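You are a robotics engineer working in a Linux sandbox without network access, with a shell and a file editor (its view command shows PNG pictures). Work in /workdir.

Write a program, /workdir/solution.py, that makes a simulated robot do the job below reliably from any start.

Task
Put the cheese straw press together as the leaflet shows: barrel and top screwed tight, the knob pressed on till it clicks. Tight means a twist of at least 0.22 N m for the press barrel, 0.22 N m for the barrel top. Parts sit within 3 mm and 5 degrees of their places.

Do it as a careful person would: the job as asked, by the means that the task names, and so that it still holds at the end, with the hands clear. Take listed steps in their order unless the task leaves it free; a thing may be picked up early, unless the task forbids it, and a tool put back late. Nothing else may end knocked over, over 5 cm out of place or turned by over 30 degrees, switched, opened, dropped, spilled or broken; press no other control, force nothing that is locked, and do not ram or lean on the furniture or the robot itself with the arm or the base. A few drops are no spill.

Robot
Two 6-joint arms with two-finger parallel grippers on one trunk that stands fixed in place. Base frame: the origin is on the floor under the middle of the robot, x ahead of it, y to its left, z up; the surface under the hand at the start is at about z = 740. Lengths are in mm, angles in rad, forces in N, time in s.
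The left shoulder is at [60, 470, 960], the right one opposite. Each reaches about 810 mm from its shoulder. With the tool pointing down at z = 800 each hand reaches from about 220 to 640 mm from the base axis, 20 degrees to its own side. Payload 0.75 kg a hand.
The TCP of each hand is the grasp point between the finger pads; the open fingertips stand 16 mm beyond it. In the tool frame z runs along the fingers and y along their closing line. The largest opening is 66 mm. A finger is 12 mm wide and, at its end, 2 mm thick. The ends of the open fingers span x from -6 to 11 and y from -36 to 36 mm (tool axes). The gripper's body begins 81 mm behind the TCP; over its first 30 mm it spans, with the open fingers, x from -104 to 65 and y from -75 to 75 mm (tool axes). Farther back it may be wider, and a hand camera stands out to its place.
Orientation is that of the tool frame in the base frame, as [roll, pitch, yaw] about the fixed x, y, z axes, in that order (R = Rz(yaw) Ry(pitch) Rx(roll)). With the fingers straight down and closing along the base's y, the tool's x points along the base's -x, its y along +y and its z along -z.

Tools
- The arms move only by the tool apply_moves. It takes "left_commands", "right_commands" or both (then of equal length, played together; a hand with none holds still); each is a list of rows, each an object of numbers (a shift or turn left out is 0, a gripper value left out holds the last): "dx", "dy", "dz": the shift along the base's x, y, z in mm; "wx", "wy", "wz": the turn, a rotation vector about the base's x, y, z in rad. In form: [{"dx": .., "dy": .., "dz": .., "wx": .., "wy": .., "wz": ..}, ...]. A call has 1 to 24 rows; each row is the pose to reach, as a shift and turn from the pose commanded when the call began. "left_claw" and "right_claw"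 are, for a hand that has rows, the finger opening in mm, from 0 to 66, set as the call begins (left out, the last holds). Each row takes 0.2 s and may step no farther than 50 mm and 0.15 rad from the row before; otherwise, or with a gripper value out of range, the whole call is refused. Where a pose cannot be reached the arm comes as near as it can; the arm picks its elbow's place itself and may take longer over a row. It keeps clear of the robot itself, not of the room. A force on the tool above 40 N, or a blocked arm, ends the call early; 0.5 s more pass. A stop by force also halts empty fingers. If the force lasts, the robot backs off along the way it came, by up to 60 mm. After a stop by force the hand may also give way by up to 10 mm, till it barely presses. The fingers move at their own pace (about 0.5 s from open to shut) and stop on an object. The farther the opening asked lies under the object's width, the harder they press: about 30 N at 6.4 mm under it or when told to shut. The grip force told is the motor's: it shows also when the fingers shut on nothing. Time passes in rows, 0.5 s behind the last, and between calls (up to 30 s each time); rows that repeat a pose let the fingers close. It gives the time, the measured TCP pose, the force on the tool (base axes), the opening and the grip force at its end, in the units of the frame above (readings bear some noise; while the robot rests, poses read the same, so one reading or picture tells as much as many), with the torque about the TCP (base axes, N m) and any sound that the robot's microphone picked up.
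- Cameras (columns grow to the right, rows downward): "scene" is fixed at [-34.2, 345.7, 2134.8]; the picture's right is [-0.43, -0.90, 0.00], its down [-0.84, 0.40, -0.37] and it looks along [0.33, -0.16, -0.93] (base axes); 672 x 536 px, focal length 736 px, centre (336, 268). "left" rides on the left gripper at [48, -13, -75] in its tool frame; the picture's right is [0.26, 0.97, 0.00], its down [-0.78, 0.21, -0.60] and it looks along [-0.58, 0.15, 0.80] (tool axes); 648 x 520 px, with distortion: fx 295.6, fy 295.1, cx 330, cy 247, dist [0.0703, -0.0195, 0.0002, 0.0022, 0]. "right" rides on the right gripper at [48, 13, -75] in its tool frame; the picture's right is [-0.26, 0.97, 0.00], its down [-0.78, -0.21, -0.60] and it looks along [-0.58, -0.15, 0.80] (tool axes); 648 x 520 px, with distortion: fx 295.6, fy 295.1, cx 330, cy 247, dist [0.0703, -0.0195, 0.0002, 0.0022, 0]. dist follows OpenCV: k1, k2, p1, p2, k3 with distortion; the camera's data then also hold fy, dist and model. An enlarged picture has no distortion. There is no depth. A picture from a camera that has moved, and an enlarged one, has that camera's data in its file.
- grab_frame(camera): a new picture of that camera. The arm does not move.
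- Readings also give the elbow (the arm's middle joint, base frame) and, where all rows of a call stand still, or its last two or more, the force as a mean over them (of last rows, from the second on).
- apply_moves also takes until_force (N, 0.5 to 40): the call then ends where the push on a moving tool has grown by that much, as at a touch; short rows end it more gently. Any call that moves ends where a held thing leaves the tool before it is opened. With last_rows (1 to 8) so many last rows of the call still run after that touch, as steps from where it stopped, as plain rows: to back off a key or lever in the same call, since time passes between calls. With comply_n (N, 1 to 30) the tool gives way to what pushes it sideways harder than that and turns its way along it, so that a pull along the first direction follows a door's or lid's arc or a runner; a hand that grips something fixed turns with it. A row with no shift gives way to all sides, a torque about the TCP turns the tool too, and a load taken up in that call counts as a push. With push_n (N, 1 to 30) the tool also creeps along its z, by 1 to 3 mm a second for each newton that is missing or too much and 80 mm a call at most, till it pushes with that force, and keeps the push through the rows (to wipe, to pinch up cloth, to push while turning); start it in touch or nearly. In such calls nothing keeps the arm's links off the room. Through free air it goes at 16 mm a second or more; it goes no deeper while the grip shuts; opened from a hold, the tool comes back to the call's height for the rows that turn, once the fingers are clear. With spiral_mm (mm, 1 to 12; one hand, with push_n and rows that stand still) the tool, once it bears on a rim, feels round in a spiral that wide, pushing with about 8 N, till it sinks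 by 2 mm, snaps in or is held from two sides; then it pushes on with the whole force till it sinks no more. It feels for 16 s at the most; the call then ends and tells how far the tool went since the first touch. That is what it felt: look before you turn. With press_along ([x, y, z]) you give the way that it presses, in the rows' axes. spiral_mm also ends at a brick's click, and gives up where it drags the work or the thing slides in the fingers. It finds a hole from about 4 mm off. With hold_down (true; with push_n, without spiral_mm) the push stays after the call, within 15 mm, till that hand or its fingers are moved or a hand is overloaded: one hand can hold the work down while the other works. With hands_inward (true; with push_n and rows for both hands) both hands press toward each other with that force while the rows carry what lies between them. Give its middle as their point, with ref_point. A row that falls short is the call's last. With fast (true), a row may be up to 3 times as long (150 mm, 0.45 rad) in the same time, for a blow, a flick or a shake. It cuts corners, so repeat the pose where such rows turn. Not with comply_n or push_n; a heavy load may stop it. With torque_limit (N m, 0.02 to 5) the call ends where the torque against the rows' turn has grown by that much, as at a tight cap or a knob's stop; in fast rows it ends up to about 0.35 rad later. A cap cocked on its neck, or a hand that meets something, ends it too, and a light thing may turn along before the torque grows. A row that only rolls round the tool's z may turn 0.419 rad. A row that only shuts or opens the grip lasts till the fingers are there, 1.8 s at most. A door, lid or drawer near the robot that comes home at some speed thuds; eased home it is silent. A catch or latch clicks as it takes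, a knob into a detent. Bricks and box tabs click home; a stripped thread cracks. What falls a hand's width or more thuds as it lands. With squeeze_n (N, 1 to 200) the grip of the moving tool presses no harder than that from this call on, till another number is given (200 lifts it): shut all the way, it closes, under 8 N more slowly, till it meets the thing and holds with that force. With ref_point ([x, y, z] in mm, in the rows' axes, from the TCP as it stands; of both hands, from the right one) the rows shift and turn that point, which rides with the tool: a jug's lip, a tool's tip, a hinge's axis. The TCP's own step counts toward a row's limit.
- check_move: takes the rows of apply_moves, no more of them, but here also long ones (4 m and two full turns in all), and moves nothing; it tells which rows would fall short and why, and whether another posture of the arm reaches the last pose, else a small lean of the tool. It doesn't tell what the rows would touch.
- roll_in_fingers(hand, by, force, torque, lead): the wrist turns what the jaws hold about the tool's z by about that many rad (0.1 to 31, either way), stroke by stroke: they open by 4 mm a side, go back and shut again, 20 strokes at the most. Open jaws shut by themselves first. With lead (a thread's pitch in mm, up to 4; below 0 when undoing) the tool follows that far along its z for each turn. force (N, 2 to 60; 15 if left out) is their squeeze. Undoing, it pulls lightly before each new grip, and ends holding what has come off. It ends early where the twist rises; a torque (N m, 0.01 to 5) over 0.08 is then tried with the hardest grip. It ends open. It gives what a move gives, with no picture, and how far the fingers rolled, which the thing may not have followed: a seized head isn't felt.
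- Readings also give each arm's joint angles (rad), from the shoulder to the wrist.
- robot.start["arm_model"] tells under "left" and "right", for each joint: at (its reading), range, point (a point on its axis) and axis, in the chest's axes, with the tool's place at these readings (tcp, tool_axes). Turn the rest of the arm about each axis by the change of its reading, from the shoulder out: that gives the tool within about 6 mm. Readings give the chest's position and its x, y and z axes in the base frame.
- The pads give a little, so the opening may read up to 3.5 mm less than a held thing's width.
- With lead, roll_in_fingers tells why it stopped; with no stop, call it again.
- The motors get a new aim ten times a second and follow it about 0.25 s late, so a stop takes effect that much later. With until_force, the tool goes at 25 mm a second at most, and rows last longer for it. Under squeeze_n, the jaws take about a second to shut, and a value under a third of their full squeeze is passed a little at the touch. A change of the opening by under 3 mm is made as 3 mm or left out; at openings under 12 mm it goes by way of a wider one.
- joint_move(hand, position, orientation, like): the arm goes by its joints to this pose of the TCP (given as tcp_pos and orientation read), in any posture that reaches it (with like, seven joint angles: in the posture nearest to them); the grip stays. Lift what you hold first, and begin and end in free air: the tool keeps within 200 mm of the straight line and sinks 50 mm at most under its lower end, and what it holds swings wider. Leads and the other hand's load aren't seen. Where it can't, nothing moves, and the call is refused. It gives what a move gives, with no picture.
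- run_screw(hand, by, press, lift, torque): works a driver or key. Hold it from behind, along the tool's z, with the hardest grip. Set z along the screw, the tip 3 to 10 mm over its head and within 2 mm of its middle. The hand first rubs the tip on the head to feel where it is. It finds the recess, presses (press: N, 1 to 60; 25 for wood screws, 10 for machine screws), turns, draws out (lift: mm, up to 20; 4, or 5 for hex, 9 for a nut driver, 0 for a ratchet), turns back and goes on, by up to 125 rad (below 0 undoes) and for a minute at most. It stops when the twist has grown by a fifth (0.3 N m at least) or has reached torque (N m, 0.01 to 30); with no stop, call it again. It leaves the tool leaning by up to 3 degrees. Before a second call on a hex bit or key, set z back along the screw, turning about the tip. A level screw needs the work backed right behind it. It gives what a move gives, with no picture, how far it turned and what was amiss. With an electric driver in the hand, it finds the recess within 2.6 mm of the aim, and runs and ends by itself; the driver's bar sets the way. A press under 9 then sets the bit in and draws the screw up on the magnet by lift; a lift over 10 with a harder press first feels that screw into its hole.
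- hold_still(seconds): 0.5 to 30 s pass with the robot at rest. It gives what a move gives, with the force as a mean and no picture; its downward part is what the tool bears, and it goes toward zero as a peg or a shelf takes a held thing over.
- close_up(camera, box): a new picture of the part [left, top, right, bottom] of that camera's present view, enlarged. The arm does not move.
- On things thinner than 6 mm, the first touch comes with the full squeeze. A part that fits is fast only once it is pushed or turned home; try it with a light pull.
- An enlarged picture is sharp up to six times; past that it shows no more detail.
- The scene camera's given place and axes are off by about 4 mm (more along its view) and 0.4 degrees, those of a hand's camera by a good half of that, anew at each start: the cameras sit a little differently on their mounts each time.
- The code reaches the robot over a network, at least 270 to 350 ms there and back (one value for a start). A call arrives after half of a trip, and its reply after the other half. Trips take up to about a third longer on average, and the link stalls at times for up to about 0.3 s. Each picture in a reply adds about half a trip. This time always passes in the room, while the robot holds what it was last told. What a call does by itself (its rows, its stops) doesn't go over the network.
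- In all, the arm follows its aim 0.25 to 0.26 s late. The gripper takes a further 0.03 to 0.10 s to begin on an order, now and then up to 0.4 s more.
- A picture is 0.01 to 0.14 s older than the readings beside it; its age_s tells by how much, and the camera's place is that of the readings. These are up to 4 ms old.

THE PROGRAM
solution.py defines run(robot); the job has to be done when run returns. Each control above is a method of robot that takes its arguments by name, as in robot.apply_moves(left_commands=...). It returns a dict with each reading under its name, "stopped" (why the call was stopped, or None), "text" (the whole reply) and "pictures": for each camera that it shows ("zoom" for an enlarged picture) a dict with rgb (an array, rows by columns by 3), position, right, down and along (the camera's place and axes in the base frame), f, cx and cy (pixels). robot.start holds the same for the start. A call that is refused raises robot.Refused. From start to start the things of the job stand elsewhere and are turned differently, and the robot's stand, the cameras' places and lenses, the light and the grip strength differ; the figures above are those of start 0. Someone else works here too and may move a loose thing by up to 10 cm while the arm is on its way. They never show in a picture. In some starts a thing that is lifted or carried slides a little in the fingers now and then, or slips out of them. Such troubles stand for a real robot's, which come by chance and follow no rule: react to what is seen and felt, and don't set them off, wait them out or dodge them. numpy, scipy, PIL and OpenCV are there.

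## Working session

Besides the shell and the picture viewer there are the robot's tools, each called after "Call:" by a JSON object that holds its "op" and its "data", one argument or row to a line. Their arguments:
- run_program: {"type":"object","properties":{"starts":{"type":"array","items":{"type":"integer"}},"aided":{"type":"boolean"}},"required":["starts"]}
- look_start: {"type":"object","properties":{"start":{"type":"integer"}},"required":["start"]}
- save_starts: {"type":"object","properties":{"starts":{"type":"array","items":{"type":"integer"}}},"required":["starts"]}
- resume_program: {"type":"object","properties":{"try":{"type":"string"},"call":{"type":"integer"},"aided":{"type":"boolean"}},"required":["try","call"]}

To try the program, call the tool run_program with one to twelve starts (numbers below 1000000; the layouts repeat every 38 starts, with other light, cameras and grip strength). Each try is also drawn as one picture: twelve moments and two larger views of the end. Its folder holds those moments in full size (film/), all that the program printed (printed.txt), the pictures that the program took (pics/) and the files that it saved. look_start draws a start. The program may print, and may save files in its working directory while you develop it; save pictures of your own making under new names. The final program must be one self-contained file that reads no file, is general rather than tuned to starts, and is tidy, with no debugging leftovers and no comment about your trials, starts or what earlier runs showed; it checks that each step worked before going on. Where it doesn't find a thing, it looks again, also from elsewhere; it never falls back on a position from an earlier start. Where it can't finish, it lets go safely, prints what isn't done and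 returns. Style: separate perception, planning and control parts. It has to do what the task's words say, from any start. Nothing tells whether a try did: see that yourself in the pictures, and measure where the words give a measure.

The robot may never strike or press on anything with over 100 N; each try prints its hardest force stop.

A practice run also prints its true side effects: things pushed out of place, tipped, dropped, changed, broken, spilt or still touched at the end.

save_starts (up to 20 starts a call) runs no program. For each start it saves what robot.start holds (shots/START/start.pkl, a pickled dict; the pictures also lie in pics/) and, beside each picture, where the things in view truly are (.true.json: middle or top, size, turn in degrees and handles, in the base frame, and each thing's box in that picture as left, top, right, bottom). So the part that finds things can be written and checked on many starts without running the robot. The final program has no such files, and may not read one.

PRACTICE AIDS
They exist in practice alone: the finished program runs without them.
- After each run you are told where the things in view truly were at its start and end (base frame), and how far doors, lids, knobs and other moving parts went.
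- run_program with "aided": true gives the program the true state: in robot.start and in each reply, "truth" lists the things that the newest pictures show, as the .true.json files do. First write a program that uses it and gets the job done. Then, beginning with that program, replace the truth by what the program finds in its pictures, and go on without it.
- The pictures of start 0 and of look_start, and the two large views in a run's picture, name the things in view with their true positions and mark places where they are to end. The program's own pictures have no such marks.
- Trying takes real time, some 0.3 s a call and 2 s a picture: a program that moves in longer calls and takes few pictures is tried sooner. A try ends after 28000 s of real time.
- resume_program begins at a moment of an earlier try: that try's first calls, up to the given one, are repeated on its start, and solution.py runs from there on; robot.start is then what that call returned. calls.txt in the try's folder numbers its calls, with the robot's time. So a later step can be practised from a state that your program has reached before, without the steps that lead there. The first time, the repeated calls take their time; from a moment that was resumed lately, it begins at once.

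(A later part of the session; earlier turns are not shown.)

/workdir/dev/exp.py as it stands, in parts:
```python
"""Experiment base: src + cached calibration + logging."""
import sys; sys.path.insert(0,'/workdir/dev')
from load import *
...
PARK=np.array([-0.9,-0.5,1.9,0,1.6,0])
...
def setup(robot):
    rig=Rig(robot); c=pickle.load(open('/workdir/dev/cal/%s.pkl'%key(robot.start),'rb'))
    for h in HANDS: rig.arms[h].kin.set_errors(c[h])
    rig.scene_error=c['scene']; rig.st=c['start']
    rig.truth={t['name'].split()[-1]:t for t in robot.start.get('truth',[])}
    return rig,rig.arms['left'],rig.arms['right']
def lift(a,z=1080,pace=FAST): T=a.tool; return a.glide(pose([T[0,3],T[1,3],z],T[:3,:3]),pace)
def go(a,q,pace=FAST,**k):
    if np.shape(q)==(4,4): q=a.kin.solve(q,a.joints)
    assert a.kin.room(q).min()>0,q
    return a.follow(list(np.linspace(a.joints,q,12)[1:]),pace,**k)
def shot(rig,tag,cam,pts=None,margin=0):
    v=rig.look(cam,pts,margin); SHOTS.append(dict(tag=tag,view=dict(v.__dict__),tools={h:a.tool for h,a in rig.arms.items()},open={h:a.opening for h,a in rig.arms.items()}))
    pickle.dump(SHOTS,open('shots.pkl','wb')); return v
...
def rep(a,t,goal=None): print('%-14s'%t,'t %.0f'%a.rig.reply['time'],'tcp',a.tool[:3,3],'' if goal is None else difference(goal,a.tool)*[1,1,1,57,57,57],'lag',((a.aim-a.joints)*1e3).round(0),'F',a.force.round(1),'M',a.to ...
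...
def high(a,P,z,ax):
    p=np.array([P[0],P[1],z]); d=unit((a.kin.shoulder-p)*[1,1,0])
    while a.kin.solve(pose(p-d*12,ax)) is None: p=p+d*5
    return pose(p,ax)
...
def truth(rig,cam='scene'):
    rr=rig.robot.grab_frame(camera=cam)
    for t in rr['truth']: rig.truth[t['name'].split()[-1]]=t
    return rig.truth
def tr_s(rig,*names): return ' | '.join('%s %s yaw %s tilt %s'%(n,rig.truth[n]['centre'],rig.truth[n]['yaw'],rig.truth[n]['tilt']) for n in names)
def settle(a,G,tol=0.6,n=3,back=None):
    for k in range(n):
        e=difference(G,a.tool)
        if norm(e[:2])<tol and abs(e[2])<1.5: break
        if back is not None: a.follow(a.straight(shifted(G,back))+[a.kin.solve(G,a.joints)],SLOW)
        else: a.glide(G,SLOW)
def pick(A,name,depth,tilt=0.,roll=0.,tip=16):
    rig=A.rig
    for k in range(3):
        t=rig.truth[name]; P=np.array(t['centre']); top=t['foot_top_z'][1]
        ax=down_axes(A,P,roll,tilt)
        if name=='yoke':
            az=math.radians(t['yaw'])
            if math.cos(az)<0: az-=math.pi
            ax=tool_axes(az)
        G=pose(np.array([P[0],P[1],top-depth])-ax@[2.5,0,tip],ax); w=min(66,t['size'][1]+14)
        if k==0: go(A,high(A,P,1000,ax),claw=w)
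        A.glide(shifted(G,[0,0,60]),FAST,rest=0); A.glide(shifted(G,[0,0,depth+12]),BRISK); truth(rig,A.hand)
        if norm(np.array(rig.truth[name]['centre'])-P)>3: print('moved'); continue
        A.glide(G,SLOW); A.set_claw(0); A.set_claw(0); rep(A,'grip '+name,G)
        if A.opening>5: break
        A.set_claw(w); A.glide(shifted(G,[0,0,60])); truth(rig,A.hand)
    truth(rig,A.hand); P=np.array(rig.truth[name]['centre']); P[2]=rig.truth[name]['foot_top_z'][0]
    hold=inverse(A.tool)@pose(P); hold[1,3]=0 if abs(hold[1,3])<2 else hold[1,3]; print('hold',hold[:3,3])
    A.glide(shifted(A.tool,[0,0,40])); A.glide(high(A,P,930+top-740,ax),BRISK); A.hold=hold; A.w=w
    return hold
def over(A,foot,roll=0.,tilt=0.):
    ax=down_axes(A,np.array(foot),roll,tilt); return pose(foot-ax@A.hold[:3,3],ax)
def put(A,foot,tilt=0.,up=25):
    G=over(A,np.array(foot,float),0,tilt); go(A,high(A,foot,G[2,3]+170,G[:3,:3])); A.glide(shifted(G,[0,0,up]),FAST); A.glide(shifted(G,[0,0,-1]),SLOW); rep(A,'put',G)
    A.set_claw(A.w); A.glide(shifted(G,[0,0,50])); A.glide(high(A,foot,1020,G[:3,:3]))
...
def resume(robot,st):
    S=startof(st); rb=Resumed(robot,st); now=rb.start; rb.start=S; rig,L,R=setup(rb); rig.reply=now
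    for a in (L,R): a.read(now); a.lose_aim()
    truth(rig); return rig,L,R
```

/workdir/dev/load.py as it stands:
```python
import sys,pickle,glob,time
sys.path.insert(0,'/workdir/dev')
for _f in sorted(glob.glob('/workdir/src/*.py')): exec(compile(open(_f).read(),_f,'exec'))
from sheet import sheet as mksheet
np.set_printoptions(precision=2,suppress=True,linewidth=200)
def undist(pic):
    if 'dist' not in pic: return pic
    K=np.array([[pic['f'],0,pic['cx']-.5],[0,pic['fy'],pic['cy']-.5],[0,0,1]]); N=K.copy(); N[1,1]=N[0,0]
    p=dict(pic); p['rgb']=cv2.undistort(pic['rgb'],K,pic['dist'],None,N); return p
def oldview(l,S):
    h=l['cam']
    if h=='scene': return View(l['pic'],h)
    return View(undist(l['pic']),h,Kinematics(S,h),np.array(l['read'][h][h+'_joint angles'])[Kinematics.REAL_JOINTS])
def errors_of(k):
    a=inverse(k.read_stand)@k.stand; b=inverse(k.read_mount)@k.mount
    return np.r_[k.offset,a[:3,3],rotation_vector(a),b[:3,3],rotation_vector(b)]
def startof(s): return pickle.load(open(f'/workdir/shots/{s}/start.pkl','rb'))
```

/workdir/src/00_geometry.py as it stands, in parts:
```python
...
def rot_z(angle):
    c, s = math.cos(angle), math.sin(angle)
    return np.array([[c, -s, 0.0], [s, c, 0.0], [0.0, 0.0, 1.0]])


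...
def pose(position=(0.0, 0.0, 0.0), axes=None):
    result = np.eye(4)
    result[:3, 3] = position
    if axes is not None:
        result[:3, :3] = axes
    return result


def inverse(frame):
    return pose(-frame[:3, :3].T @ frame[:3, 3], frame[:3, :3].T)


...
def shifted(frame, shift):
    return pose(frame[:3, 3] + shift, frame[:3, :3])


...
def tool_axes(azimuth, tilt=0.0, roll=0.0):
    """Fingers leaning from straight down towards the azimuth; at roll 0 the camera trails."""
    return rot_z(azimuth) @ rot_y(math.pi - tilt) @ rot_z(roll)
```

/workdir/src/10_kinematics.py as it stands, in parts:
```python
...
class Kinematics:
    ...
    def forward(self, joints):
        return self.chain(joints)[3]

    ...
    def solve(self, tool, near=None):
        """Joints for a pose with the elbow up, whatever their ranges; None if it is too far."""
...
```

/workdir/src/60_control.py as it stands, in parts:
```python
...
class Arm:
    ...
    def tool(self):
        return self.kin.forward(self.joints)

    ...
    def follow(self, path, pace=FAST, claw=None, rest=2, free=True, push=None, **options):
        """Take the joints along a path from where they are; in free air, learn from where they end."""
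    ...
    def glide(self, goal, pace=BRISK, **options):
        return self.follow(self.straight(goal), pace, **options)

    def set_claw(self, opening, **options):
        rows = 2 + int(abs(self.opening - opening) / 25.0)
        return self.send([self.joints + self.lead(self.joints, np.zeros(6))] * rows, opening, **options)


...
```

View /workdir/runs/014_start0/film.png

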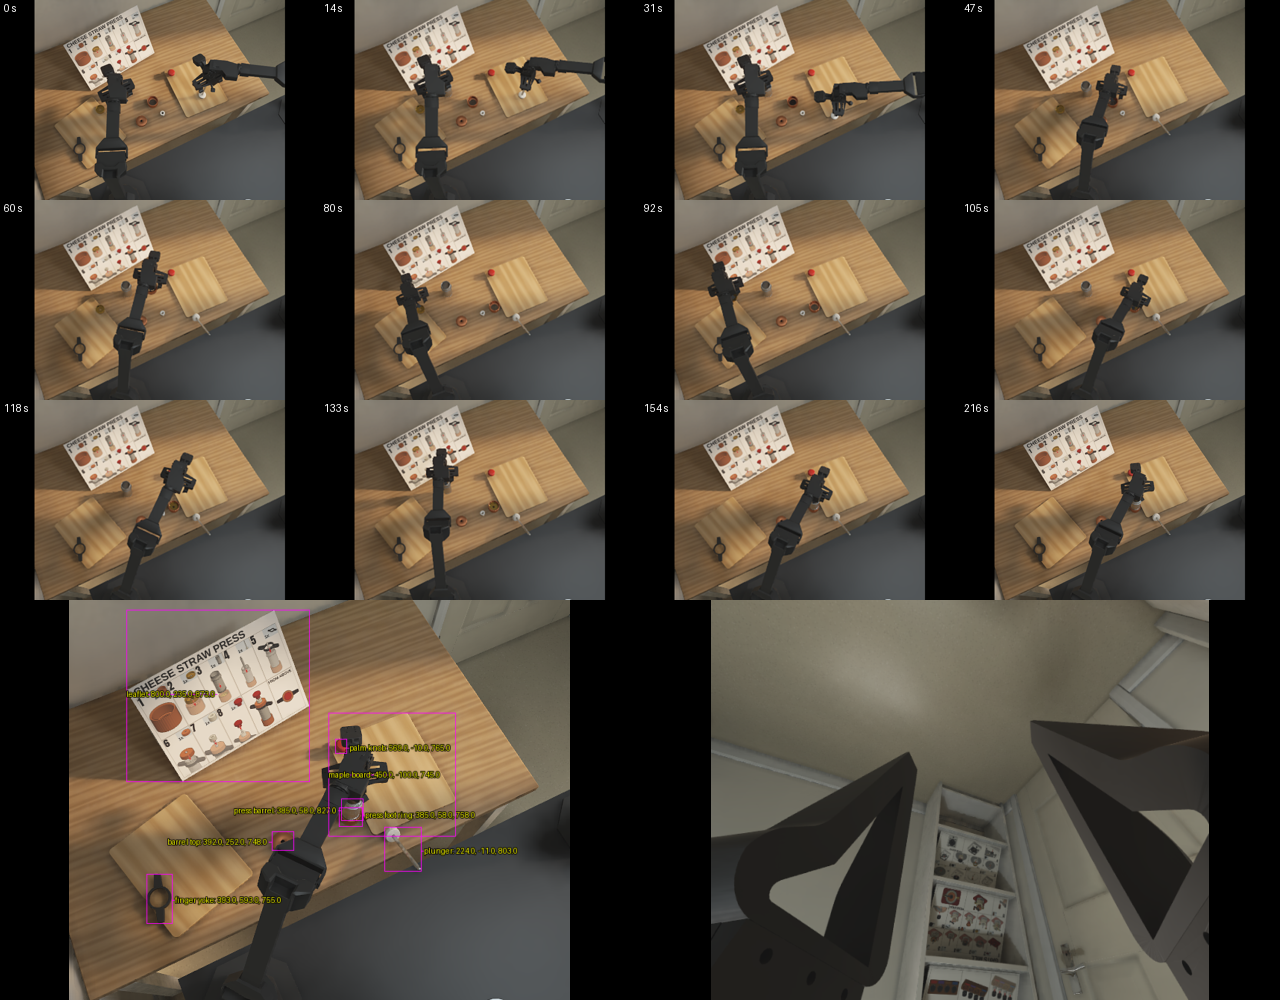

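View /workdir/pics/a.png

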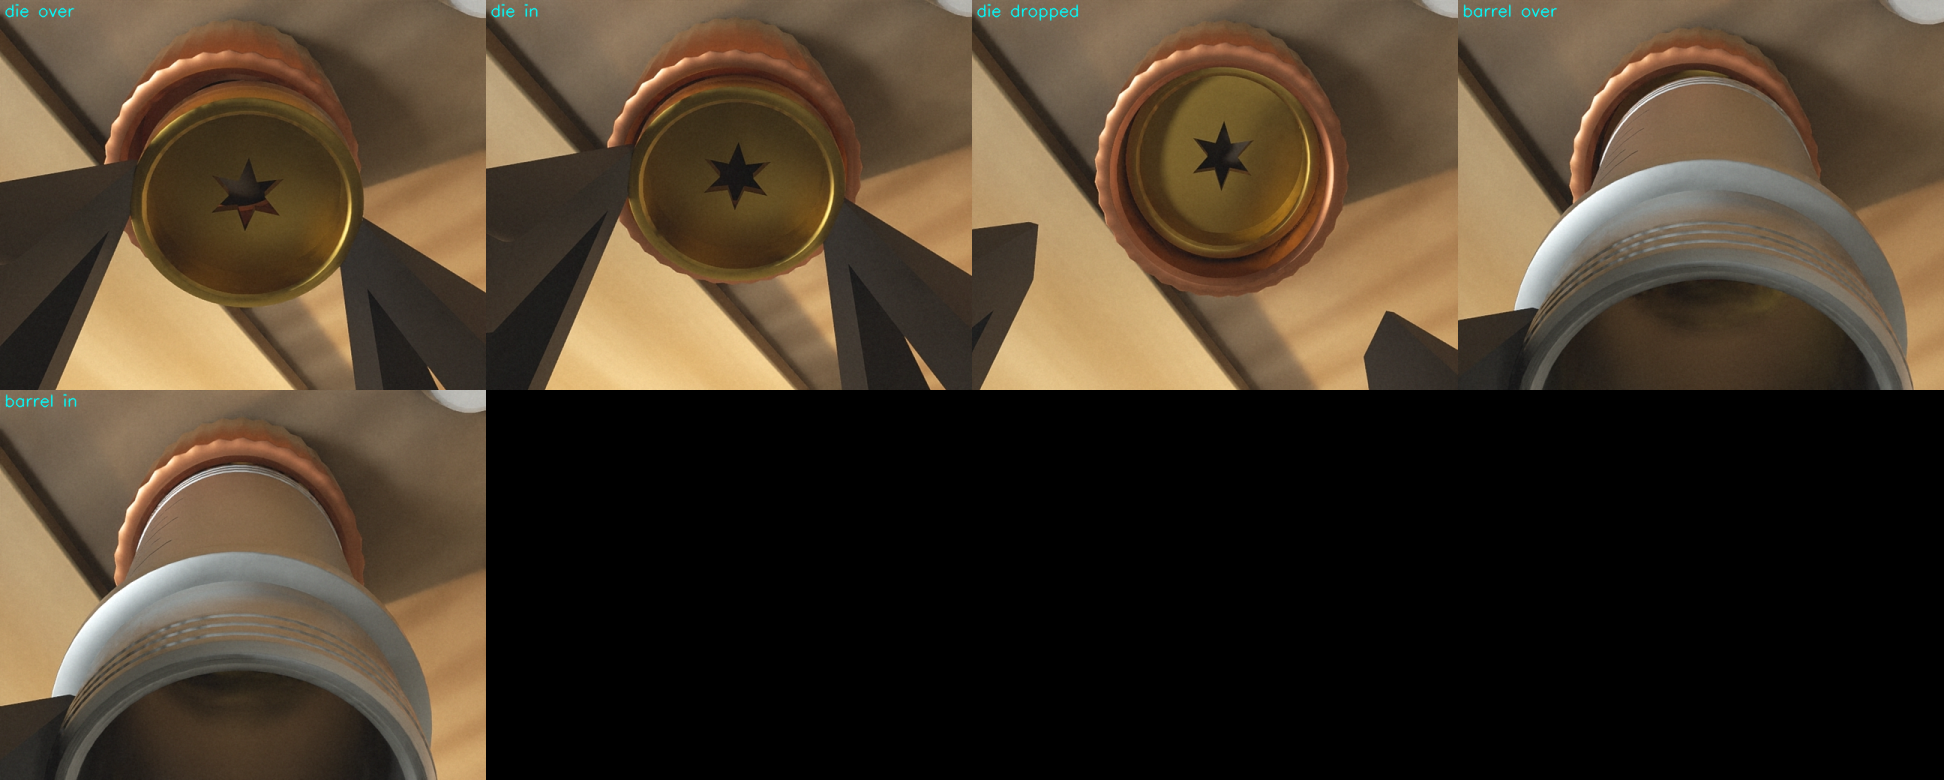

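```bash
cd /workdir; cat > solution.py <<'E'
import sys; sys.path.insert(0,'/workdir/dev')
from exp import *
def run(robot):
    rig,L,R=resume(robot,0)
    print(L.joints,L.kin.low,L.kin.high)
    def show(t):
        truth(rig,'left'); rep(L,t); print('      q6 %.2f'%L.joints[5],tr_s(rig,'ring','barrel'))
    L.set_claw(64); L.glide(shifted(L.tool,[0,0,40])); truth(rig,'left')
    for stroke in range(5):
        B=np.array(rig.truth['barrel']['centre'])+[-1.6,-2,55]
        q=L.kin.solve(pose(B+[0,0,25],tool_axes(0)),L.joints); q[5]=-2.8*L.kin.sense; go(L,q); ax=L.kin.forward(q)[:3,:3]
        G=pose(B-[0,0,20.5-16],ax); L.glide(shifted(G,[0,0,1]),SLOW); L.set_claw(0); L.set_claw(0); show('grip')
        q0=L.joints.copy(); T0=L.tool
        for k in range(1,8):
            a=0.8*k
            q=L.kin.solve(pose(T0[:3,3]-[0,0,3*a/6.283],T0[:3,:3]@rot_z(a)),L.joints)
            st=L.follow([q],(20,0.14),free=False,push=[0,0,-(12 if stroke<2 else 25)],rest=1); show('turn %.1f'%a)
            if abs(L.aim[5]-L.joints[5])>0.06: break
        L.set_claw(64); L.glide(shifted(L.tool,[0,0,30])); show('off')
E
```

```text
(no output)
```

Call:
{"op": "resume_program", "data": {
  "try": "014_start0",
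  "call": 86,
  "aided": true
}}

```text
start 0: the program ran to its end; ended at 370 s after 123 calls; force stops 0; side effects: press plunger is still touched; picture: runs/015_start0/film.png
truly, at the start (base frame, mm): press foot ring middle [461.0, 154.0, 758.0], turned -87.0 degrees; star die middle [545.0, 423.0, 756.0], turned -83.0 degrees; plunger middle [382.0, -104.0, 832.0], turned -62.0 degrees; finger yoke middle [393.0, 593.0, 755.0], turned 165.0 degrees; stop collar middle [383.0, 134.0, 749.0], turned -165.0 degrees; press barrel middle [573.0, 252.0, 795.0], turned -56.0 degrees; barrel top middle [392.0, 252.0, 748.0], turned 139.0 degrees; palm knob middle [569.0, -10.0, 765.0], turned -165.0 degrees; maple board middle [450.0, -100.0, 745.0], turned -92.0 degrees; maple board middle [459.0, 514.0, 745.0], turned -74.0 degrees; leaflet middle [800.0, 235.0, 873.0], turned -81.0 degrees
truly, at the end (base frame, mm): press foot ring middle [384.0, 80.0, 758.0], turned 111.0 degrees; star die middle [384.0, 80.0, 759.0], turned 87.0 degrees; plunger middle [224.0, -10.0, 803.0], turned -57.0 degrees; finger yoke middle [393.0, 593.0, 755.0], turned 165.0 degrees; stop collar middle [383.0, 134.0, 749.0], turned -165.0 degrees; press barrel middle [384.0, 80.0, 820.0], turned 121.0 degrees; barrel top middle [392.0, 252.0, 748.0], turned 139.0 degrees; palm knob middle [569.0, -10.0, 765.0], turned -165.0 degrees; maple board middle [450.0, -100.0, 745.0], turned -92.0 degrees; leaflet middle [800.0, 235.0, 873.0], turned -81.0 degrees
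 0 | barrel [391.0, 74.0, 820.0] yaw 76.0 tilt 0
off            t 326 tcp [387.77  74.33 889.65]  lag [ -0. -48. -10.   0.   3.  -4.] F [-0.1 -0.6 -2.6] M [-0.06 -0.11  0.01] open 63.7 0.1  
      q6 -2.77 ring [391.0, 74.0, 758.0] yaw 66.0 tilt 0 | barrel [391.0, 74.0, 820.0] yaw 76.0 tilt 0
grip           t 344 tcp [388.19  73.58 867.98]  lag [  1. -25.  -5.  -2.   1.   2.] F [ 1.4 -1.7 -0.2] M [0.03 0.05 0.01] open 53.6 30.5  
      q6 2.80 ring [391.0, 74.0, 758.0] yaw 71.0 tilt 0 | barrel [391.0, 74.0, 820.0] yaw 80.0 tilt 0
turn 0.8       t 348 tcp [382.56  79.12 854.02]  lag [ 1.  9.  3. -3.  2. -7.] F [ 1.2 -1.7 13.5] M [0.29 0.28 0.07] open 51.7 26.5  
      q6 2.00 ring [386.0, 78.0, 758.0] yaw 27.0 tilt 0 | barrel [386.0, 78.0, 820.0] yaw 36.0 tilt 0
turn 1.6       t 351 tcp [380.53  80.07 853.05]  lag [ -1. -12.  -5.  -4.  -5.  -8.] F [-2.7  1.7  3.6] M [0.27 0.18 0.08] open 51.4 25.8  
      q6 1.20 ring [383.0, 80.0, 758.0] yaw -19.0 tilt 0 | barrel [383.0, 80.0, 820.0] yaw -10.0 tilt 0
turn 2.4       t 354 tcp [381.24  81.63 849.97]  lag [ -1. -16.  -7.  -1.  -7.  -4.] F [-3.7  4.   0.5] M [ 0.04 -0.01  0.02] open 50.4 30.0  
      q6 0.40 ring [383.0, 81.0, 758.0] yaw -65.0 tilt 1 | barrel [383.0, 82.0, 820.0] yaw -56.0 tilt 1
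turn 3.2       t 357 tcp [381.36  81.91 847.41]  lag [  1. -22.  -5.   2.  -8.  -6.] F [-1.4  2.7 -0.5] M [0.04 0.1  0.05] open 50.1 27.8  
      q6 -0.40 ring [383.0, 83.0, 759.0] yaw -111.0 tilt 1 | barrel [384.0, 83.0, 821.0] yaw -102.0 tilt 1
turn 4.0       t 360 tcp [381.16  81.94 846.28]  lag [  1. -23.  -5.   5.  -7. -13.] F [-2.6  2.4 -0.2] M [-0.04  0.04  0.  ] open 49.8 27.8  
      q6 -1.19 ring [385.0, 82.0, 759.0] yaw -157.0 tilt 0 | barrel [385.0, 83.0, 821.0] yaw -147.0 tilt 0
turn 4.8       t 363 tcp [382.06  82.91 845.32]  lag [  3. -23.  -7.   6.  -5.  -7.] F [-0.3  1.9  0.6] M [0.18 0.   0.01] open 49.8 27.4  
      q6 -2.00 ring [386.0, 83.0, 758.0] yaw 157.0 tilt 0 | barrel [387.0, 83.0, 820.0] yaw 166.0 tilt 0
turn 5.6       t 366 tcp [381.7   82.46 844.43]  lag [  2. -23. -10.   6.  -0.  -8.] F [-0.7  0.8 -0.9] M [ 0.18 -0.1   0.01] open 49.5 26.3  
      q6 -2.80 ring [384.0, 81.0, 759.0] yaw 111.0 tilt 1 | barrel [385.0, 82.0, 820.0] yaw 121.0 tilt 1
off            t 370 tcp [382.72  82.7  873.74]  lag [  0. -46. -11.   2.   5.  -5.] F [ 0.5 -0.  -2.9] M [-0.08 -0.05  0.  ] open 64.5 0.3  
      q6 -2.79 ring [384.0, 80.0, 758.0] yaw 111.0 tilt 0 | barrel [384.0, 80.0, 820.0] yaw 121.0 tilt 0
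```

```bash
cd /workdir; cat runs/015_start0/printed.txt | cut -c1-200 | head -76 | awk 'NR==1{print;next} {if(NR%2==0)a=$0; else print a " || " $0}' | sed 's/  */ /g'
```

```text
[ 0.86 0.66 1.17 0.08 1.3 -0.07] [-3.05 -1.82 0.03 -3.05 -1.83 -3.05] [3.05 1.22 3.11 3.05 2.2 3.05]
grip t 171 tcp [387.71 63.55 879.35] lag [ 0. -26. -5. 0. -1. -6.] F [-2.3 2.1 0.1] M [-0.15 -0.03 0.03] open 46.9 30.7 || q6 2.82 ring [389.0, 67.0, 758.0] yaw -102.0 tilt 0 | barrel [390.0, 67.0, 829.0] yaw -84.0 tilt 0
turn 0.8 t 174 tcp [386.35 64.08 878.41] lag [ 1. 0. 4. -2. 2. -9.] F [-0.3 1. 9.2] M [-0.11 -0.27 0.03] open 46.9 30.0 || q6 2.02 ring [390.0, 67.0, 758.0] yaw -103.0 tilt 1 | barrel [390.0, 67.0, 829.0] yaw -129.0 tilt 1
turn 1.6 t 178 tcp [385.56 64.8 878.16] lag [ 0. 23. -7. -5. -1. -12.] F [-5.2 5.5 14.7] M [0.02 0.06 0.01] open 46.9 29.7 || q6 1.23 ring [391.0, 68.0, 758.0] yaw -105.0 tilt 1 | barrel [391.0, 67.0, 829.0] yaw -175.0 tilt 1
turn 2.4 t 181 tcp [388.1 65.95 877.83] lag [ 4. 18. 2. -1. -13. -9.] F [-6.4 8.5 15.5] M [ 0.11 -0.06 0.07] open 46.8 29.4 || q6 0.42 ring [393.0, 66.0, 758.0] yaw -108.0 tilt 1 | barrel [394.0, 65.0, 828.0] yaw 140.0 tilt 1
turn 3.2 t 184 tcp [388.82 68.16 877.3 ] lag [ 9. 1. 10. 6. -8. -14.] F [ 4.1 -0.7 13.9] M [ 0.13 -0.04 0.02] open 46.8 30.2 || q6 -0.37 ring [393.0, 66.0, 758.0] yaw -109.0 tilt 0 | barrel [393.0, 66.0, 828.0] yaw 94.0 tilt 0
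turn 4.0 t 187 tcp [391.68 66.7 876.95] lag [10. 15. 6. 12. -9. -9.] F [ 1.3 2.6 19.3] M [0.32 0.01 0.03] open 46.8 29.4 || q6 -1.18 ring [393.0, 66.0, 758.0] yaw -109.0 tilt 1 | barrel [393.0, 65.0, 827.0] yaw 48.0 tilt 1
turn 4.8 t 190 tcp [389.81 66.46 876.57] lag [ 8. -18. 7. 8. 5. -19.] F [ 6.5 -4.7 6.6] M [-0.26 -0.25 0.03] open 46.8 29.3 || q6 -1.97 ring [390.0, 66.0, 758.0] yaw -105.0 tilt 0 | barrel [390.0, 66.0, 827.0] yaw 3.0 tilt 0
turn 5.6 t 193 tcp [388.84 64.39 876.06] lag [ 5. 17. 2. 7. 5. -14.] F [ 2. 0.7 12.7] M [-0.28 -0.14 0.02] open 46.8 29.8 || q6 -2.77 ring [390.0, 67.0, 758.0] yaw -105.0 tilt 0 | barrel [390.0, 66.0, 826.0] yaw -43.0 tilt 0
off t 196 tcp [389.2 65.74 906.99] lag [ 0. -45. -15. 2. 5. -3.] F [ 0.4 -0.1 -2.6] M [-0.06 -0.08 -0.03] open 63.8 0.0 || q6 -2.76 ring [390.0, 67.0, 758.0] yaw -105.0 tilt 0 | barrel [390.0, 67.0, 826.0] yaw -43.0 tilt 0
grip t 214 tcp [388.39 65.9 876.91] lag [ -0. -25. -6. 0. 2. -0.] F [ 2.1 -2.8 0. ] M [ 0.09 0.05 -0.03] open 47.5 30.5 || q6 2.80 ring [391.0, 67.0, 758.0] yaw -105.0 tilt 0 | barrel [391.0, 67.0, 826.0] yaw -43.0 tilt 0
turn 0.8 t 218 tcp [387.03 66.47 876.2 ] lag [ 0. -2. 8. -1. -3. -5.] F [-1.5 1.8 9.1] M [-0.08 -0.19 0.03] open 47.5 30.1 || q6 2.00 ring [391.0, 69.0, 758.0] yaw -109.0 tilt 0 | barrel [391.0, 68.0, 826.0] yaw -89.0 tilt 0
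turn 1.6 t 221 tcp [386.71 66.89 875.78] lag [ 1. -2. 8. -2. -9. -5.] F [ 0.3 0.7 11.8] M [ 0.19 -0.02 0.04] open 47.5 29.9 || q6 1.20 ring [391.0, 68.0, 758.0] yaw -109.0 tilt 0 | barrel [391.0, 68.0, 826.0] yaw -135.0 tilt 0
turn 2.4 t 224 tcp [387.64 68.08 875.33] lag [ 3. -1. 7. -2. -10. -8.] F [-2.6 3.2 7.1] M [-0.05 0.04 0.05] open 47.5 30.2 || q6 0.41 ring [392.0, 68.0, 758.0] yaw -111.0 tilt 0 | barrel [392.0, 68.0, 825.0] yaw 180.0 tilt 0
turn 3.2 t 227 tcp [389.45 68.16 874.97] lag [ 7. -6. 7. 4. -15. -10.] F [-0.7 3.5 6.9] M [0.14 0.04 0.04] open 47.5 29.4 || q6 -0.39 ring [393.0, 68.0, 758.0] yaw -112.0 tilt 1 | barrel [393.0, 67.0, 825.0] yaw 134.0 tilt 1
turn 4.0 t 230 tcp [389.29 69.32 874.42] lag [ 7. -22. 13. 10. -7. -5.] F [ 3.4 -0.5 2.3] M [-0.16 -0.57 0.03] open 47.5 29.7 || q6 -1.20 ring [392.0, 68.0, 758.0] yaw -112.0 tilt 0 | barrel [392.0, 68.0, 825.0] yaw 88.0 tilt 0
turn 4.8 t 233 tcp [390.44 68.05 873.92] lag [ 7. 14. 7. 10. -11. -12.] F [-3.8 7. 13.8] M [-0.01 -0.05 0.06] open 47.5 29.8 || q6 -1.99 ring [392.0, 69.0, 758.0] yaw -115.0 tilt 1 | barrel [392.0, 68.0, 824.0] yaw 42.0 tilt 1
turn 5.6 t 236 tcp [389.15 67.6 873.69] lag [ 5. -20. 11. 8. 2. -8.] F [ 4.4 -2.5 4. ] M [-0.21 -0.17 0.07] open 47.5 30.0 || q6 -2.79 ring [391.0, 69.0, 758.0] yaw -115.0 tilt 0 | barrel [391.0, 69.0, 824.0] yaw -4.0 tilt 0
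off t 239 tcp [390.29 67.24 905.01] lag [ 0. -49. -8. 3. 3. -5.] F [ 0.7 -0.1 -2.8] M [-0.09 -0.05 0.01] open 64.4 0.1 || q6 -2.79 ring [391.0, 69.0, 758.0] yaw -115.0 tilt 0 | barrel [391.0, 69.0, 824.0] yaw -4.0 tilt 0
grip t 258 tcp [388.14 68.98 874.8 ] lag [ -0. -25. -4. 2. -6. -0.] F [-3.4 3.8 -0.1] M [-0.13 -0.05 -0.01] open 46.9 29.7 || q6 2.80 ring [390.0, 71.0, 759.0] yaw -115.0 tilt 1 | barrel [390.0, 70.0, 824.0] yaw -4.0 tilt 1
turn 0.8 t 261 tcp [386.36 69.7 872.84] lag [ -0. 26. 16. 3. 5. -10.] F [ 2.3 -3.9 20.5] M [-0.24 -0.71 0.03] open 46.9 29.9 || q6 2.01 ring [390.0, 72.0, 758.0] yaw -116.0 tilt 0 | barrel [390.0, 72.0, 823.0] yaw -50.0 tilt 0
turn 1.6 t 264 tcp [385.48 69.47 872.65] lag [ -2. 45. 16. 0. -1. -11.] F [-3.8 2.8 24. ] M [-0.44 -0.34 0.01] open 46.8 30.1 || q6 1.21 ring [390.0, 72.0, 758.0] yaw -117.0 tilt 0 | barrel [390.0, 71.0, 823.0] yaw -96.0 tilt 1
turn 2.4 t 267 tcp [385.17 71.12 872.24] lag [-1. 26. 10. -4. -8. -8.] F [-3.9 4.5 16.4] M [-0.32 -0.08 0.03] open 46.8 30.1 || q6 0.41 ring [390.0, 72.0, 758.0] yaw -117.0 tilt 0 | barrel [390.0, 71.0, 823.0] yaw -142.0 tilt 0
turn 3.2 t 270 tcp [386.43 72.58 871.51] lag [ 3. 46. 12. 2. -10. -5.] F [-6.2 6.9 23.9] M [ 0.08 -0.27 0.04] open 46.8 29.9 || q6 -0.40 ring [390.0, 72.0, 758.0] yaw -117.0 tilt 0 | barrel [390.0, 72.0, 822.0] yaw 172.0 tilt 0
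turn 4.0 t 273 tcp [388.24 72.51 871.64] lag [ 4. 24. 14. 10. -8. -4.] F [-2.5 5.5 17.1] M [-0.04 -0.63 0.02] open 46.8 29.4 || q6 -1.20 ring [390.0, 72.0, 758.0] yaw -118.0 tilt 0 | barrel [390.0, 71.0, 822.0] yaw 126.0 tilt 0
turn 4.8 t 276 tcp [388.22 71.28 871.51] lag [ 6. 26. 12. 8. -1. -1.] F [ 1.5 1.8 15.8] M [-0.32 -0.33 -0.04] open 46.8 29.6 || q6 -2.00 ring [390.0, 72.0, 758.0] yaw -118.0 tilt 0 | barrel [390.0, 71.0, 822.0] yaw 80.0 tilt 0
turn 5.6 t 279 tcp [388.13 70.76 870.65] lag [ 4. 45. 16. 4. -0. -5.] F [ 2. 0.2 24. ] M [-0.24 -0.03 0.01] open 46.8 29.9 || q6 -2.80 ring [390.0, 72.0, 758.0] yaw -118.0 tilt 0 | barrel [390.0, 72.0, 821.0] yaw 34.0 tilt 0
off t 282 tcp [388.59 71.23 902.03] lag [ 0. -47. -10. 0. 4. -0.] F [ 0.1 -0.5 -2.8] M [-0.08 -0.1 -0.01] open 63.8 0.2 || q6 -2.80 ring [390.0, 72.0, 758.0] yaw -117.0 tilt 0 | barrel [390.0, 72.0, 821.0] yaw 33.0 tilt 0
grip t 301 tcp [387.8 70.56 871.33] lag [ 0. -25. -5. -0. 2. 0.] F [-1.8 2.4 -3.5] M [-0.06 -0.05 0.04] open 46.7 29.7 || q6 2.80 ring [390.0, 73.0, 758.0] yaw -118.0 tilt 0 | barrel [390.0, 73.0, 822.0] yaw 33.0 tilt 0
turn 0.8 t 304 tcp [386.01 70.93 870.27] lag [ -1. 26. 18. 2. 3. -12.] F [-0.1 -0.8 19.5] M [-0.26 -0.69 0.05] open 46.7 30.1 || q6 2.01 ring [390.0, 73.0, 758.0] yaw -119.0 tilt 0 | barrel [390.0, 73.0, 821.0] yaw -12.0 tilt 0
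turn 1.6 t 307 tcp [385.27 71.42 869.99] lag [ -2. 47. 14. -0. 0. -11.] F [-2.9 3.4 25.4] M [-0.36 -0.42 0.03] open 46.7 30.1 || q6 1.21 ring [390.0, 74.0, 758.0] yaw -119.0 tilt 1 | barrel [390.0, 73.0, 821.0] yaw -58.0 tilt 1
turn 2.4 t 310 tcp [385.26 72.98 869.27] lag [ 1. 48. 12. -2. -9. -15.] F [-3.2 6. 25.8] M [-0.3 -0.02 0.07] open 46.7 29.6 || q6 0.41 ring [390.0, 73.0, 758.0] yaw -120.0 tilt 0 | barrel [390.0, 73.0, 820.0] yaw -104.0 tilt 1
turn 3.2 t 313 tcp [387.38 73.85 869.21] lag [ 5. 47. 14. 3. -9. -27.] F [-1.2 1.8 29.3] M [ 0.37 -0.25 0.3 ] open 46.7 29.8 || q6 -0.37 ring [391.0, 72.0, 758.0] yaw -159.0 tilt 0 | barrel [391.0, 72.0, 820.0] yaw -148.0 tilt 0
turn 4.0 t 316 tcp [393.5 77.11 869.31] lag [ 16. 47. 15. 17. -3. -29.] F [ 3.1 4.3 25.6] M [-0.09 -0.71 0.3 ] open 46.7 30.2 || q6 -1.17 ring [396.0, 76.0, 758.0] yaw 157.0 tilt 0 | barrel [396.0, 76.0, 820.0] yaw 167.0 tilt 0
turn 4.8 t 319 tcp [394.51 75.39 869.35] lag [ 17. 49. 14. 13. 7. -26.] F [ 4.7 1.5 24.8] M [-0.07 -0.33 0.27] open 46.7 30.0 || q6 -1.98 ring [396.0, 75.0, 758.0] yaw 112.0 tilt 0 | barrel [396.0, 75.0, 820.0] yaw 121.0 tilt 0
turn 5.6 t 322 tcp [390.13 72.39 869.15] lag [ 11. 49. 14. 3. 12. -31.] F [ 2.3 0.9 25.8] M [-0.23 -0.32 0.36] open 46.7 30.0 || q6 -2.77 ring [391.0, 74.0, 758.0] yaw 66.0 tilt 0 | barrel [391.0, 74.0, 820.0] yaw 76.0 tilt 0
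off t 326 tcp [387.77 74.33 889.65] lag [ -0. -48. -10. 0. 3. -4.] F [-0.1 -0.6 -2.6] M [-0.06 -0.11 0.01] open 63.7 0.1 || q6 -2.77 ring [391.0, 74.0, 758.0] yaw 66.0 tilt 0 | barrel [391.0, 74.0, 820.0] yaw 76.0 tilt 0
grip t 344 tcp [388.19 73.58 867.98] lag [ 1. -25. -5. -2. 1. 2.] F [ 1.4 -1.7 -0.2] M [0.03 0.05 0.01] open 53.6 30.5 || q6 2.80 ring [391.0, 74.0, 758.0] yaw 71.0 tilt 0 | barrel [391.0, 74.0, 820.0] yaw 80.0 tilt 0
```

```bash
cd /workdir
cat >> dev/exp.py <<'E'
GAUGE=np.array([-1.6,-2,0])
def tpos(rig,n): t=rig.truth[n]; return np.array([t['centre'][0],t['centre'][1],t['foot_top_z'][0]])+GAUGE
def align(L,name,target,z,roll=0.,off=(0,0,0)):
    rig=L.rig; truth(rig); C=tpos(rig,target)*[1,1,0]+off
    G=over(L,C+[0,0,z],roll); go(L,shifted(G,[0,0,60])); L.glide(shifted(G,[0,0,20])); truth(rig,'left')
    L.hold=inverse(L.tool)@pose(tpos(rig,name)); C=tpos(rig,target)*[1,1,0]+off; G=over(L,C+[0,0,z],roll); print('hold',L.hold[:3,3])
    L.glide(shifted(G,[0,0,4]),SLOW); settle(L,shifted(G,[0,0,4]),back=[0,0,8]); rep(L,name+' over',G); truth(rig,'left'); print(tr_s(rig,name,target))
    shot(rig,name+' over','left',C+[0,0,z],45); return G
def sink(L,G,name,target,zs,limit=7):
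    for z in zs:
        L.glide(shifted(G,[0,0,z]),CREEP if z>-12 else SLOW,free=False); rep(L,'in %d'%z,G); truth(L.rig,'left'); print('     ',tr_s(L.rig,name,target))
        if L.force[2]>limit: break
def screw(L,name,strokes,push,depth,limit=0.2,other='ring'):
    rig=L.rig
    for stroke in range(strokes):
        L.set_claw(66); truth(rig,'left'); B=tpos(rig,name); B[2]=rig.truth[name]['foot_top_z'][1]
        q=L.kin.solve(pose(B+[0,0,16-depth+6],tool_axes(0)),L.joints); q[5]=-2.9*L.kin.sense; go(L,q); ax=L.kin.forward(q)[:3,:3]
        L.glide(pose(B+[0,0,16-depth],ax),SLOW); L.set_claw(0); L.set_claw(0); rep(L,'grip')
        T0=L.tool
        path=[L.joints]
        for a in np.linspace(0,5.8,30)[1:]: path.append(L.kin.solve(pose(T0[:3,3]-[0,0,3*a/6.283],T0[:3,:3]@rot_z(a)),path[-1]))
        st=L.follow(path[1:],(20,0.14),free=False,push=[0,0,-push],rest=1,torque_limit=limit); rep(L,'turned'); truth(rig,'left'); print('     q6 %.2f'%L.joints[5],tr_s(rig,name,other))
        if st: return True
E
cat > solution.py <<'E'
import sys; sys.path.insert(0,'/workdir/dev')
from exp import *
def run(robot):
    rig,L,R=setup(robot)
    lift(R); lift(L)
    pick(R,'knob',8,0.65,tip=10); put(R,[390,-12,750],0.65)
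    pick(R,'plunger',30); put(R,[328,-10,750]); go(R,PARK)
    pick(L,'die',4); G=align(L,'die','ring',776); sink(L,G,'die','ring',[-6]); L.set_claw(60); lift(L,1000)
    pick(L,'barrel',17); G=align(L,'barrel','ring',776); sink(L,G,'barrel','ring',[-2,-4])
    screw(L,'barrel',5,12,17)
    L.set_claw(66); lift(L,1000)
    pick(L,'plunger',25); G=align(L,'plunger','barrel',875); sink(L,G,'plunger','barrel',[-3,-8,-20,-60,-100,-112,-118,-122]); L.set_claw(40); lift(L,1020); truth(rig,'left'); print(tr_s(rig,'plunger','barrel'))
    shot(rig,'plunger in','left',tpos(rig,'barrel')+[0,0,130],45)
    pick(L,'yoke',5); L.glide(high(L,L.tool[:3,3],1020,L.tool[:3,:3])); G=align(L,'yoke','barrel',925); G=shifted(G,[0,0,-50]);L.glide(shifted(G,[0,0,4]),SLOW); sink(L,G,'yoke','barrel',[-3,-8,-16,-20]); L.set_claw(66); lift(L,1020); truth(rig,'left'); print(tr_s(rig,'yoke','barrel'))
    shot(rig,'yoke in','left',tpos(rig,'barrel')+[0,0,130],65)
    pick(L,'top',9); L.glide(high(L,L.tool[:3,3],1020,L.tool[:3,:3])); G=align(L,'top','plunger',rig.truth['plunger']['foot_top_z'][1]-8)
E
```

```text
(no output)
```

Call:
{"op": "run_program", "data": {
  "starts": [0],
  "aided": true
}}

```text
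start 0: the program crashed; ended at 282 s after 137 calls; force stops 0; side effects: press plunger is still touched; picture: runs/016_start0/film.png
truly, at the start (base frame, mm): press foot ring middle [461.0, 154.0, 758.0], turned -87.0 degrees; star die middle [545.0, 423.0, 756.0], turned -83.0 degrees; plunger middle [382.0, -104.0, 832.0], turned -62.0 degrees; finger yoke middle [393.0, 593.0, 755.0], turned 165.0 degrees; stop collar middle [383.0, 134.0, 749.0], turned -165.0 degrees; press barrel middle [573.0, 252.0, 795.0], turned -56.0 degrees; barrel top middle [392.0, 252.0, 748.0], turned 139.0 degrees; palm knob middle [569.0, -10.0, 765.0], turned -165.0 degrees; maple board middle [450.0, -100.0, 745.0], turned -92.0 degrees; maple board middle [459.0, 514.0, 745.0], turned -74.0 degrees; leaflet middle [800.0, 235.0, 873.0], turned -81.0 degrees
truly, at the end (base frame, mm): press foot ring middle [460.0, 150.0, 758.0], turned -173.0 degrees; star die middle [461.0, 150.0, 759.0], turned 161.0 degrees; plunger middle [300.0, 50.0, 1036.0], turned -50.0 degrees; finger yoke middle [393.0, 593.0, 755.0], turned 165.0 degrees; stop collar middle [383.0, 134.0, 749.0], turned -165.0 degrees; press barrel middle [460.0, 150.0, 820.0], turned -163.0 degrees; barrel top middle [392.0, 252.0, 748.0], turned 139.0 degrees; palm knob middle [391.0, -10.0, 765.0], turned -152.0 degrees; maple board middle [450.0, -100.0, 745.0], turned -92.0 degrees
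 [ 3. 17. 18.  3.  1. -8.] F [ 1.3  1.  16.2] M [-0.38 -0.28  0.04] open 46.7 30.0  
     q6 -2.89 barrel [458.0, 151.0, 824.0] yaw -11.0 tilt 0 | ring [458.0, 151.0, 758.0] yaw -151.0 tilt 0
grip           t 221 tcp [455.57 150.34 874.46]  lag [  0. -25.  -6.  -0.   2.   0.] F [ 0.6 -0.2 -0.2] M [ 0.05  0.05 -0.02] open 46.7 29.6  
turned         t 234 tcp [455.44 150.88 870.87]  lag [  1.  20.  17.   1.  -1. -12.] F [-1.6  1.9 16.5] M [-0.52 -0.22  0.05] open 46.7 29.9  
     q6 -2.89 barrel [458.0, 151.0, 821.0] yaw 16.0 tilt 0 | ring [458.0, 152.0, 758.0] yaw -158.0 tilt 0
grip           t 254 tcp [456.33 150.17 871.51]  lag [ -1. -25.  -6.   2.   2.  -1.] F [-2.2  1.4  0.1] M [-0.06  0.02  0.01] open 47.1 30.6  
turned         t 260 tcp [456.16 151.12 869.88]  lag [0. 0. 0. 0. 0. 0.] F [ 1.   0.6 -0.4] M [ 0.07  0.05 -0.05] open 47.1 30.5 stopped in row 24 (left hand): the torque grew by the amount asked; the commanded pose is now the measured one ['stopped in row 24 (left hand): the torque grew by the amount asked; the commanded pose is now the measured one']
     q6 -0.21 barrel [460.0, 150.0, 820.0] yaw -163.0 tilt 0 | ring [460.0, 150.0, 758.0] yaw -173.0 tilt 0
grip plunger   t 276 tcp [329.4  -12.4  906.34] [ 0.17  0.78  1.34 -0.14 -0.21 -0.1 ] lag [ -0. -27.  -6.  -0.   2.   0.] F [ 2.  -3.6  0.2] M [ 0.1   0.09 -0.04] open 8.8 29.9  
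hold [  2.79   2.73 156.34]
Traceback (most recent call last):
  File "solution.py", line 12, in run
    pick(L,'plunger',25); G=align(L,'plunger','barrel',875); sink(L,G,'plunger','barrel',[-3,-8,-20,-60,-100,-112,-118,-122]); L.set_claw(40); lift(L,1020); truth(rig,'left'); print(tr_s(rig,'plunger','barrel'))
                            ~~~~~^^^^^^^^^^^^^^^^^^^^^^^^^^
  File "/workdir/dev/exp.py", line 99, in align
    G=over(L,C+[0,0,z],roll); go(L,shifted(G,[0,0,60])); L.glide(shifted(G,[0,0,20])); truth(rig,'left')
                              ~~^^^^^^^^^^^^^^^^^^^^^^^
  File "/workdir/dev/exp.py", line 18, in go
    assert a.kin.room(q).min()>0,q
           ~~~~~~~~~~^^^
  File "/workdir/src/10_kinematics.py", line 89, in room
    return np.minimum(joints - self.low, self.high - joints)
                      ~~~~~~~^~~~~~~~~~
TypeError: unsupported operand type(s) for -: 'NoneType' and 'float'
```

```bash
cd /workdir; cat runs/016_start0/printed.txt | cut -c1-200 | head -32| sed 's/  */ /g'; cat > solution.py <<'E'
import sys; sys.path.insert(0,'/workdir/dev')
from exp import *
def run(robot):
    rig,L,R=resume(robot,0); truth(rig,'left'); L.hold=inverse(L.tool)@pose(tpos(rig,'plunger')); print(L.hold)
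    G=align(L,'plunger','barrel',875); sink(L,G,'plunger','barrel',[-3,-8,-20,-60,-100,-112,-118,-122]); L.set_claw(40); lift(L,1000); truth(rig,'left'); print(tr_s(rig,'plunger','barrel'))
    shot(rig,'plunger in','left',tpos(rig,'barrel')+[0,0,130],45)
    pick(L,'yoke',5); L.glide(high(L,L.tool[:3,3],1020,L.tool[:3,:3])); G=align(L,'yoke','barrel',925); G=shifted(G,[0,0,-50]);L.glide(shifted(G,[0,0,4]),SLOW); sink(L,G,'yoke','barrel',[-3,-8,-16,-20]); L.set_claw(66); lift(L,1000); truth(rig,'left'); print(tr_s(rig,'yoke','barrel'))
    shot(rig,'yoke in','left',tpos(rig,'barrel')+[0,0,130],65)
    pick(L,'top',9); L.glide(high(L,L.tool[:3,3],1020,L.tool[:3,:3])); G=align(L,'top','plunger',rig.truth['plunger']['foot_top_z'][1]-4)
E
sed -i 's/go(L,shifted(G,\[0,0,60\]))/go(L,shifted(G,[0,0,30]))/' dev/exp.py
```

```text
grip knob t 17 tcp [567.79 -11.65 783.71] [ 1.8 1.07 2.24 0.23 -0.47 0.24] lag [ 0. -29. -6. 0. -4. 0.] F [-3.1 -2.5 0.2] M [ 0.06 -0.08 0.01] open 38.6 29.6 
hold [18.39 0. 27.14]
put t 30 tcp [389.51 -11.9 783.17] [ 0.56 1.54 0.44 0.51 -0.34 0.06] lag [ -3. -2. -14. -4. -5. 4.] F [-2.8 -3.1 1.9] M [-0.16 0.07 0.02] open 38.6 29.6 
grip plunger t 48 tcp [ 383.04 -102.5 898.81] [-0.62 -0.38 -1.19 -0.06 0.13 0.03] lag [ 0. -24. -5. 0. 2. 0.] F [ 1. 1.9 -0.8] M [-0.08 0.09 0. ] open 8.7 29.7 
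hold [ 1.54 0. 148.82]
put t 61 tcp [327.44 -9.26 898.2 ] [-1.33 -0.59 -0.61 0.16 0.2 -0.5 ] lag [ 0. -2. -4. 2. 2. -1.] F [-0.2 -0.8 3.4] M [ 0.18 -0.11 0.04] open 8.7 29.6 
grip die t 86 tcp [546.8 422.31 774.27] [-0.69 -0.46 0.27 -0.07 0.29 0.12] lag [ 0. -24. -5. 0. 1. -0.] F [-1.3 0. 0. ] M [ 0.01 -0.15 -0.02] open 46.1 29.8 
hold [ 2.73 0. 24.29]
hold [ 2.04 -0.84 23.67]
die over t 101 tcp [461.85 151.62 804.16] [ 0.33 0.22 4.5 0.05 -0.19 0.15] lag [-0. -2. -1. -0. 0. -1.] F [ 0.5 -0.4 0.9] M [0.02 0.12 0.03] open 46.3 30.3 
die [461.0, 155.0, 786.0] yaw -116.0 tilt 0 | ring [461.0, 154.0, 758.0] yaw -87.0 tilt 0
in -6 t 105 tcp [461.11 151.75 793.23] [-0.41 0.34 -6.44 -0. 0.13 0.09] lag [ 1. -4. -1. 1. -2. -3.] F [-0.4 0.2 1. ] M [0.05 0.07 0.02] open 46.1 30.5 
 die [461.0, 155.0, 775.0] yaw -116.0 tilt 0 | ring [461.0, 154.0, 758.0] yaw -87.0 tilt 0
grip barrel t 121 tcp [574.74 251.7 847.31] [-0.56 0.66 -1.69 0.16 0.1 -0.22] lag [ 0. -28. -4. 0. 1. -0.] F [ 0.2 -0.2 -0.3] M [ 0.03 -0.04 0.02] open 46.8 30.4 
hold [ 1.83 0. 106.32]
hold [ 1.53 -1.47 106.57]
barrel over t 140 tcp [460.35 152.16 884.04] [-1.16 -0.05 1.47 -0.09 0.11 -0.12] lag [-0. -2. -8. -2. 7. 2.] F [ 1.1 -1. 0. ] M [0.11 0.07 0.01] open 46.8 29.5 
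barrel [460.0, 154.0, 833.0] yaw -71.0 tilt 1 | ring [461.0, 154.0, 758.0] yaw -87.0 tilt 0
in -2 t 143 tcp [461.93 151.76 880.17] [ 0.43 -0.46 -2.4 -0.09 -0.19 -0.17] lag [-1. -2. -7. -2. 4. 5.] F [-1.6 1.1 1.1] M [ 0.11 -0.02 -0.02] open 46.8 29.5 
 barrel [461.0, 154.0, 829.0] yaw -71.0 tilt 1 | ring [460.0, 154.0, 758.0] yaw -87.0 tilt 1
in -4 t 146 tcp [461.73 151.32 879.8 ] [ 0.23 -0.9 -2.77 -0.12 -0.24 0.17] lag [-1. -0. 1. 1. 3. -2.] F [ 2. -2.2 9.2] M [ 0.17 -0.03 -0.03] open 46.8 30.3 
 barrel [461.0, 154.0, 829.0] yaw -71.0 tilt 1 | ring [460.0, 154.0, 758.0] yaw -87.0 tilt 1
grip t 160 tcp [461.44 149.86 884.24] lag [ 0. -26. 0. 0. -4. 1.] F [-5.2 4.1 -3.4] M [-0.13 -0.08 -0.04] open 46.4 30.0 
turned t 170 tcp [461.29 147.37 876.64] lag [ -1. 9. 22. -3. 5. -11.] F [ 1.9 -3.7 13.7] M [-0.21 -0.25 0.06] open 45.4 26.5 
 q6 -2.89 barrel [457.0, 150.0, 827.0] yaw -40.0 tilt 0 | ring [457.0, 150.0, 758.0] yaw -145.0 tilt 0
grip t 190 tcp [455.74 148.02 878.39] lag [ 0. -25. -5. -1. 2. -0.] F [-1.7 1. 0.1] M [-0.05 -0.03 0.03] open 46.7 30.5 
turned t 201 tcp [456.95 149.4 873.68] lag [ 3. 17. 18. 3. 1. -8.] F [ 1.3 1. 16.2] M [-0.38 -0.28 0.04] open 46.7 30.0 
 q6 -2.89 barrel [458.0, 151.0, 824.0] yaw -11.0 tilt 0 | ring [458.0, 151.0, 758.0] yaw -151.0 tilt 0
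grip t 221 tcp [455.57 150.34 874.46] lag [ 0. -25. -6. -0. 2. 0.] F [ 0.6 -0.2 -0.2] M [ 0.05 0.05 -0.02] open 46.7 29.6 
turned t 234 tcp [455.44 150.88 870.87] lag [ 1. 20. 17. 1. -1. -12.] F [-1.6 1.9 16.5] M [-0.52 -0.22 0.05] open 46.7 29.9 
 q6 -2.89 barrel [458.0, 151.0, 821.0] yaw 16.0 tilt 0 | ring [458.0, 152.0, 758.0] yaw -158.0 tilt 0
grip t 254 tcp [456.33 150.17 871.51] lag [ -1. -25. -6. 2. 2. -1.] F [-2.2 1.4 0.1] M [-0.06 0.02 0.01] open 47.1 30.6 
```

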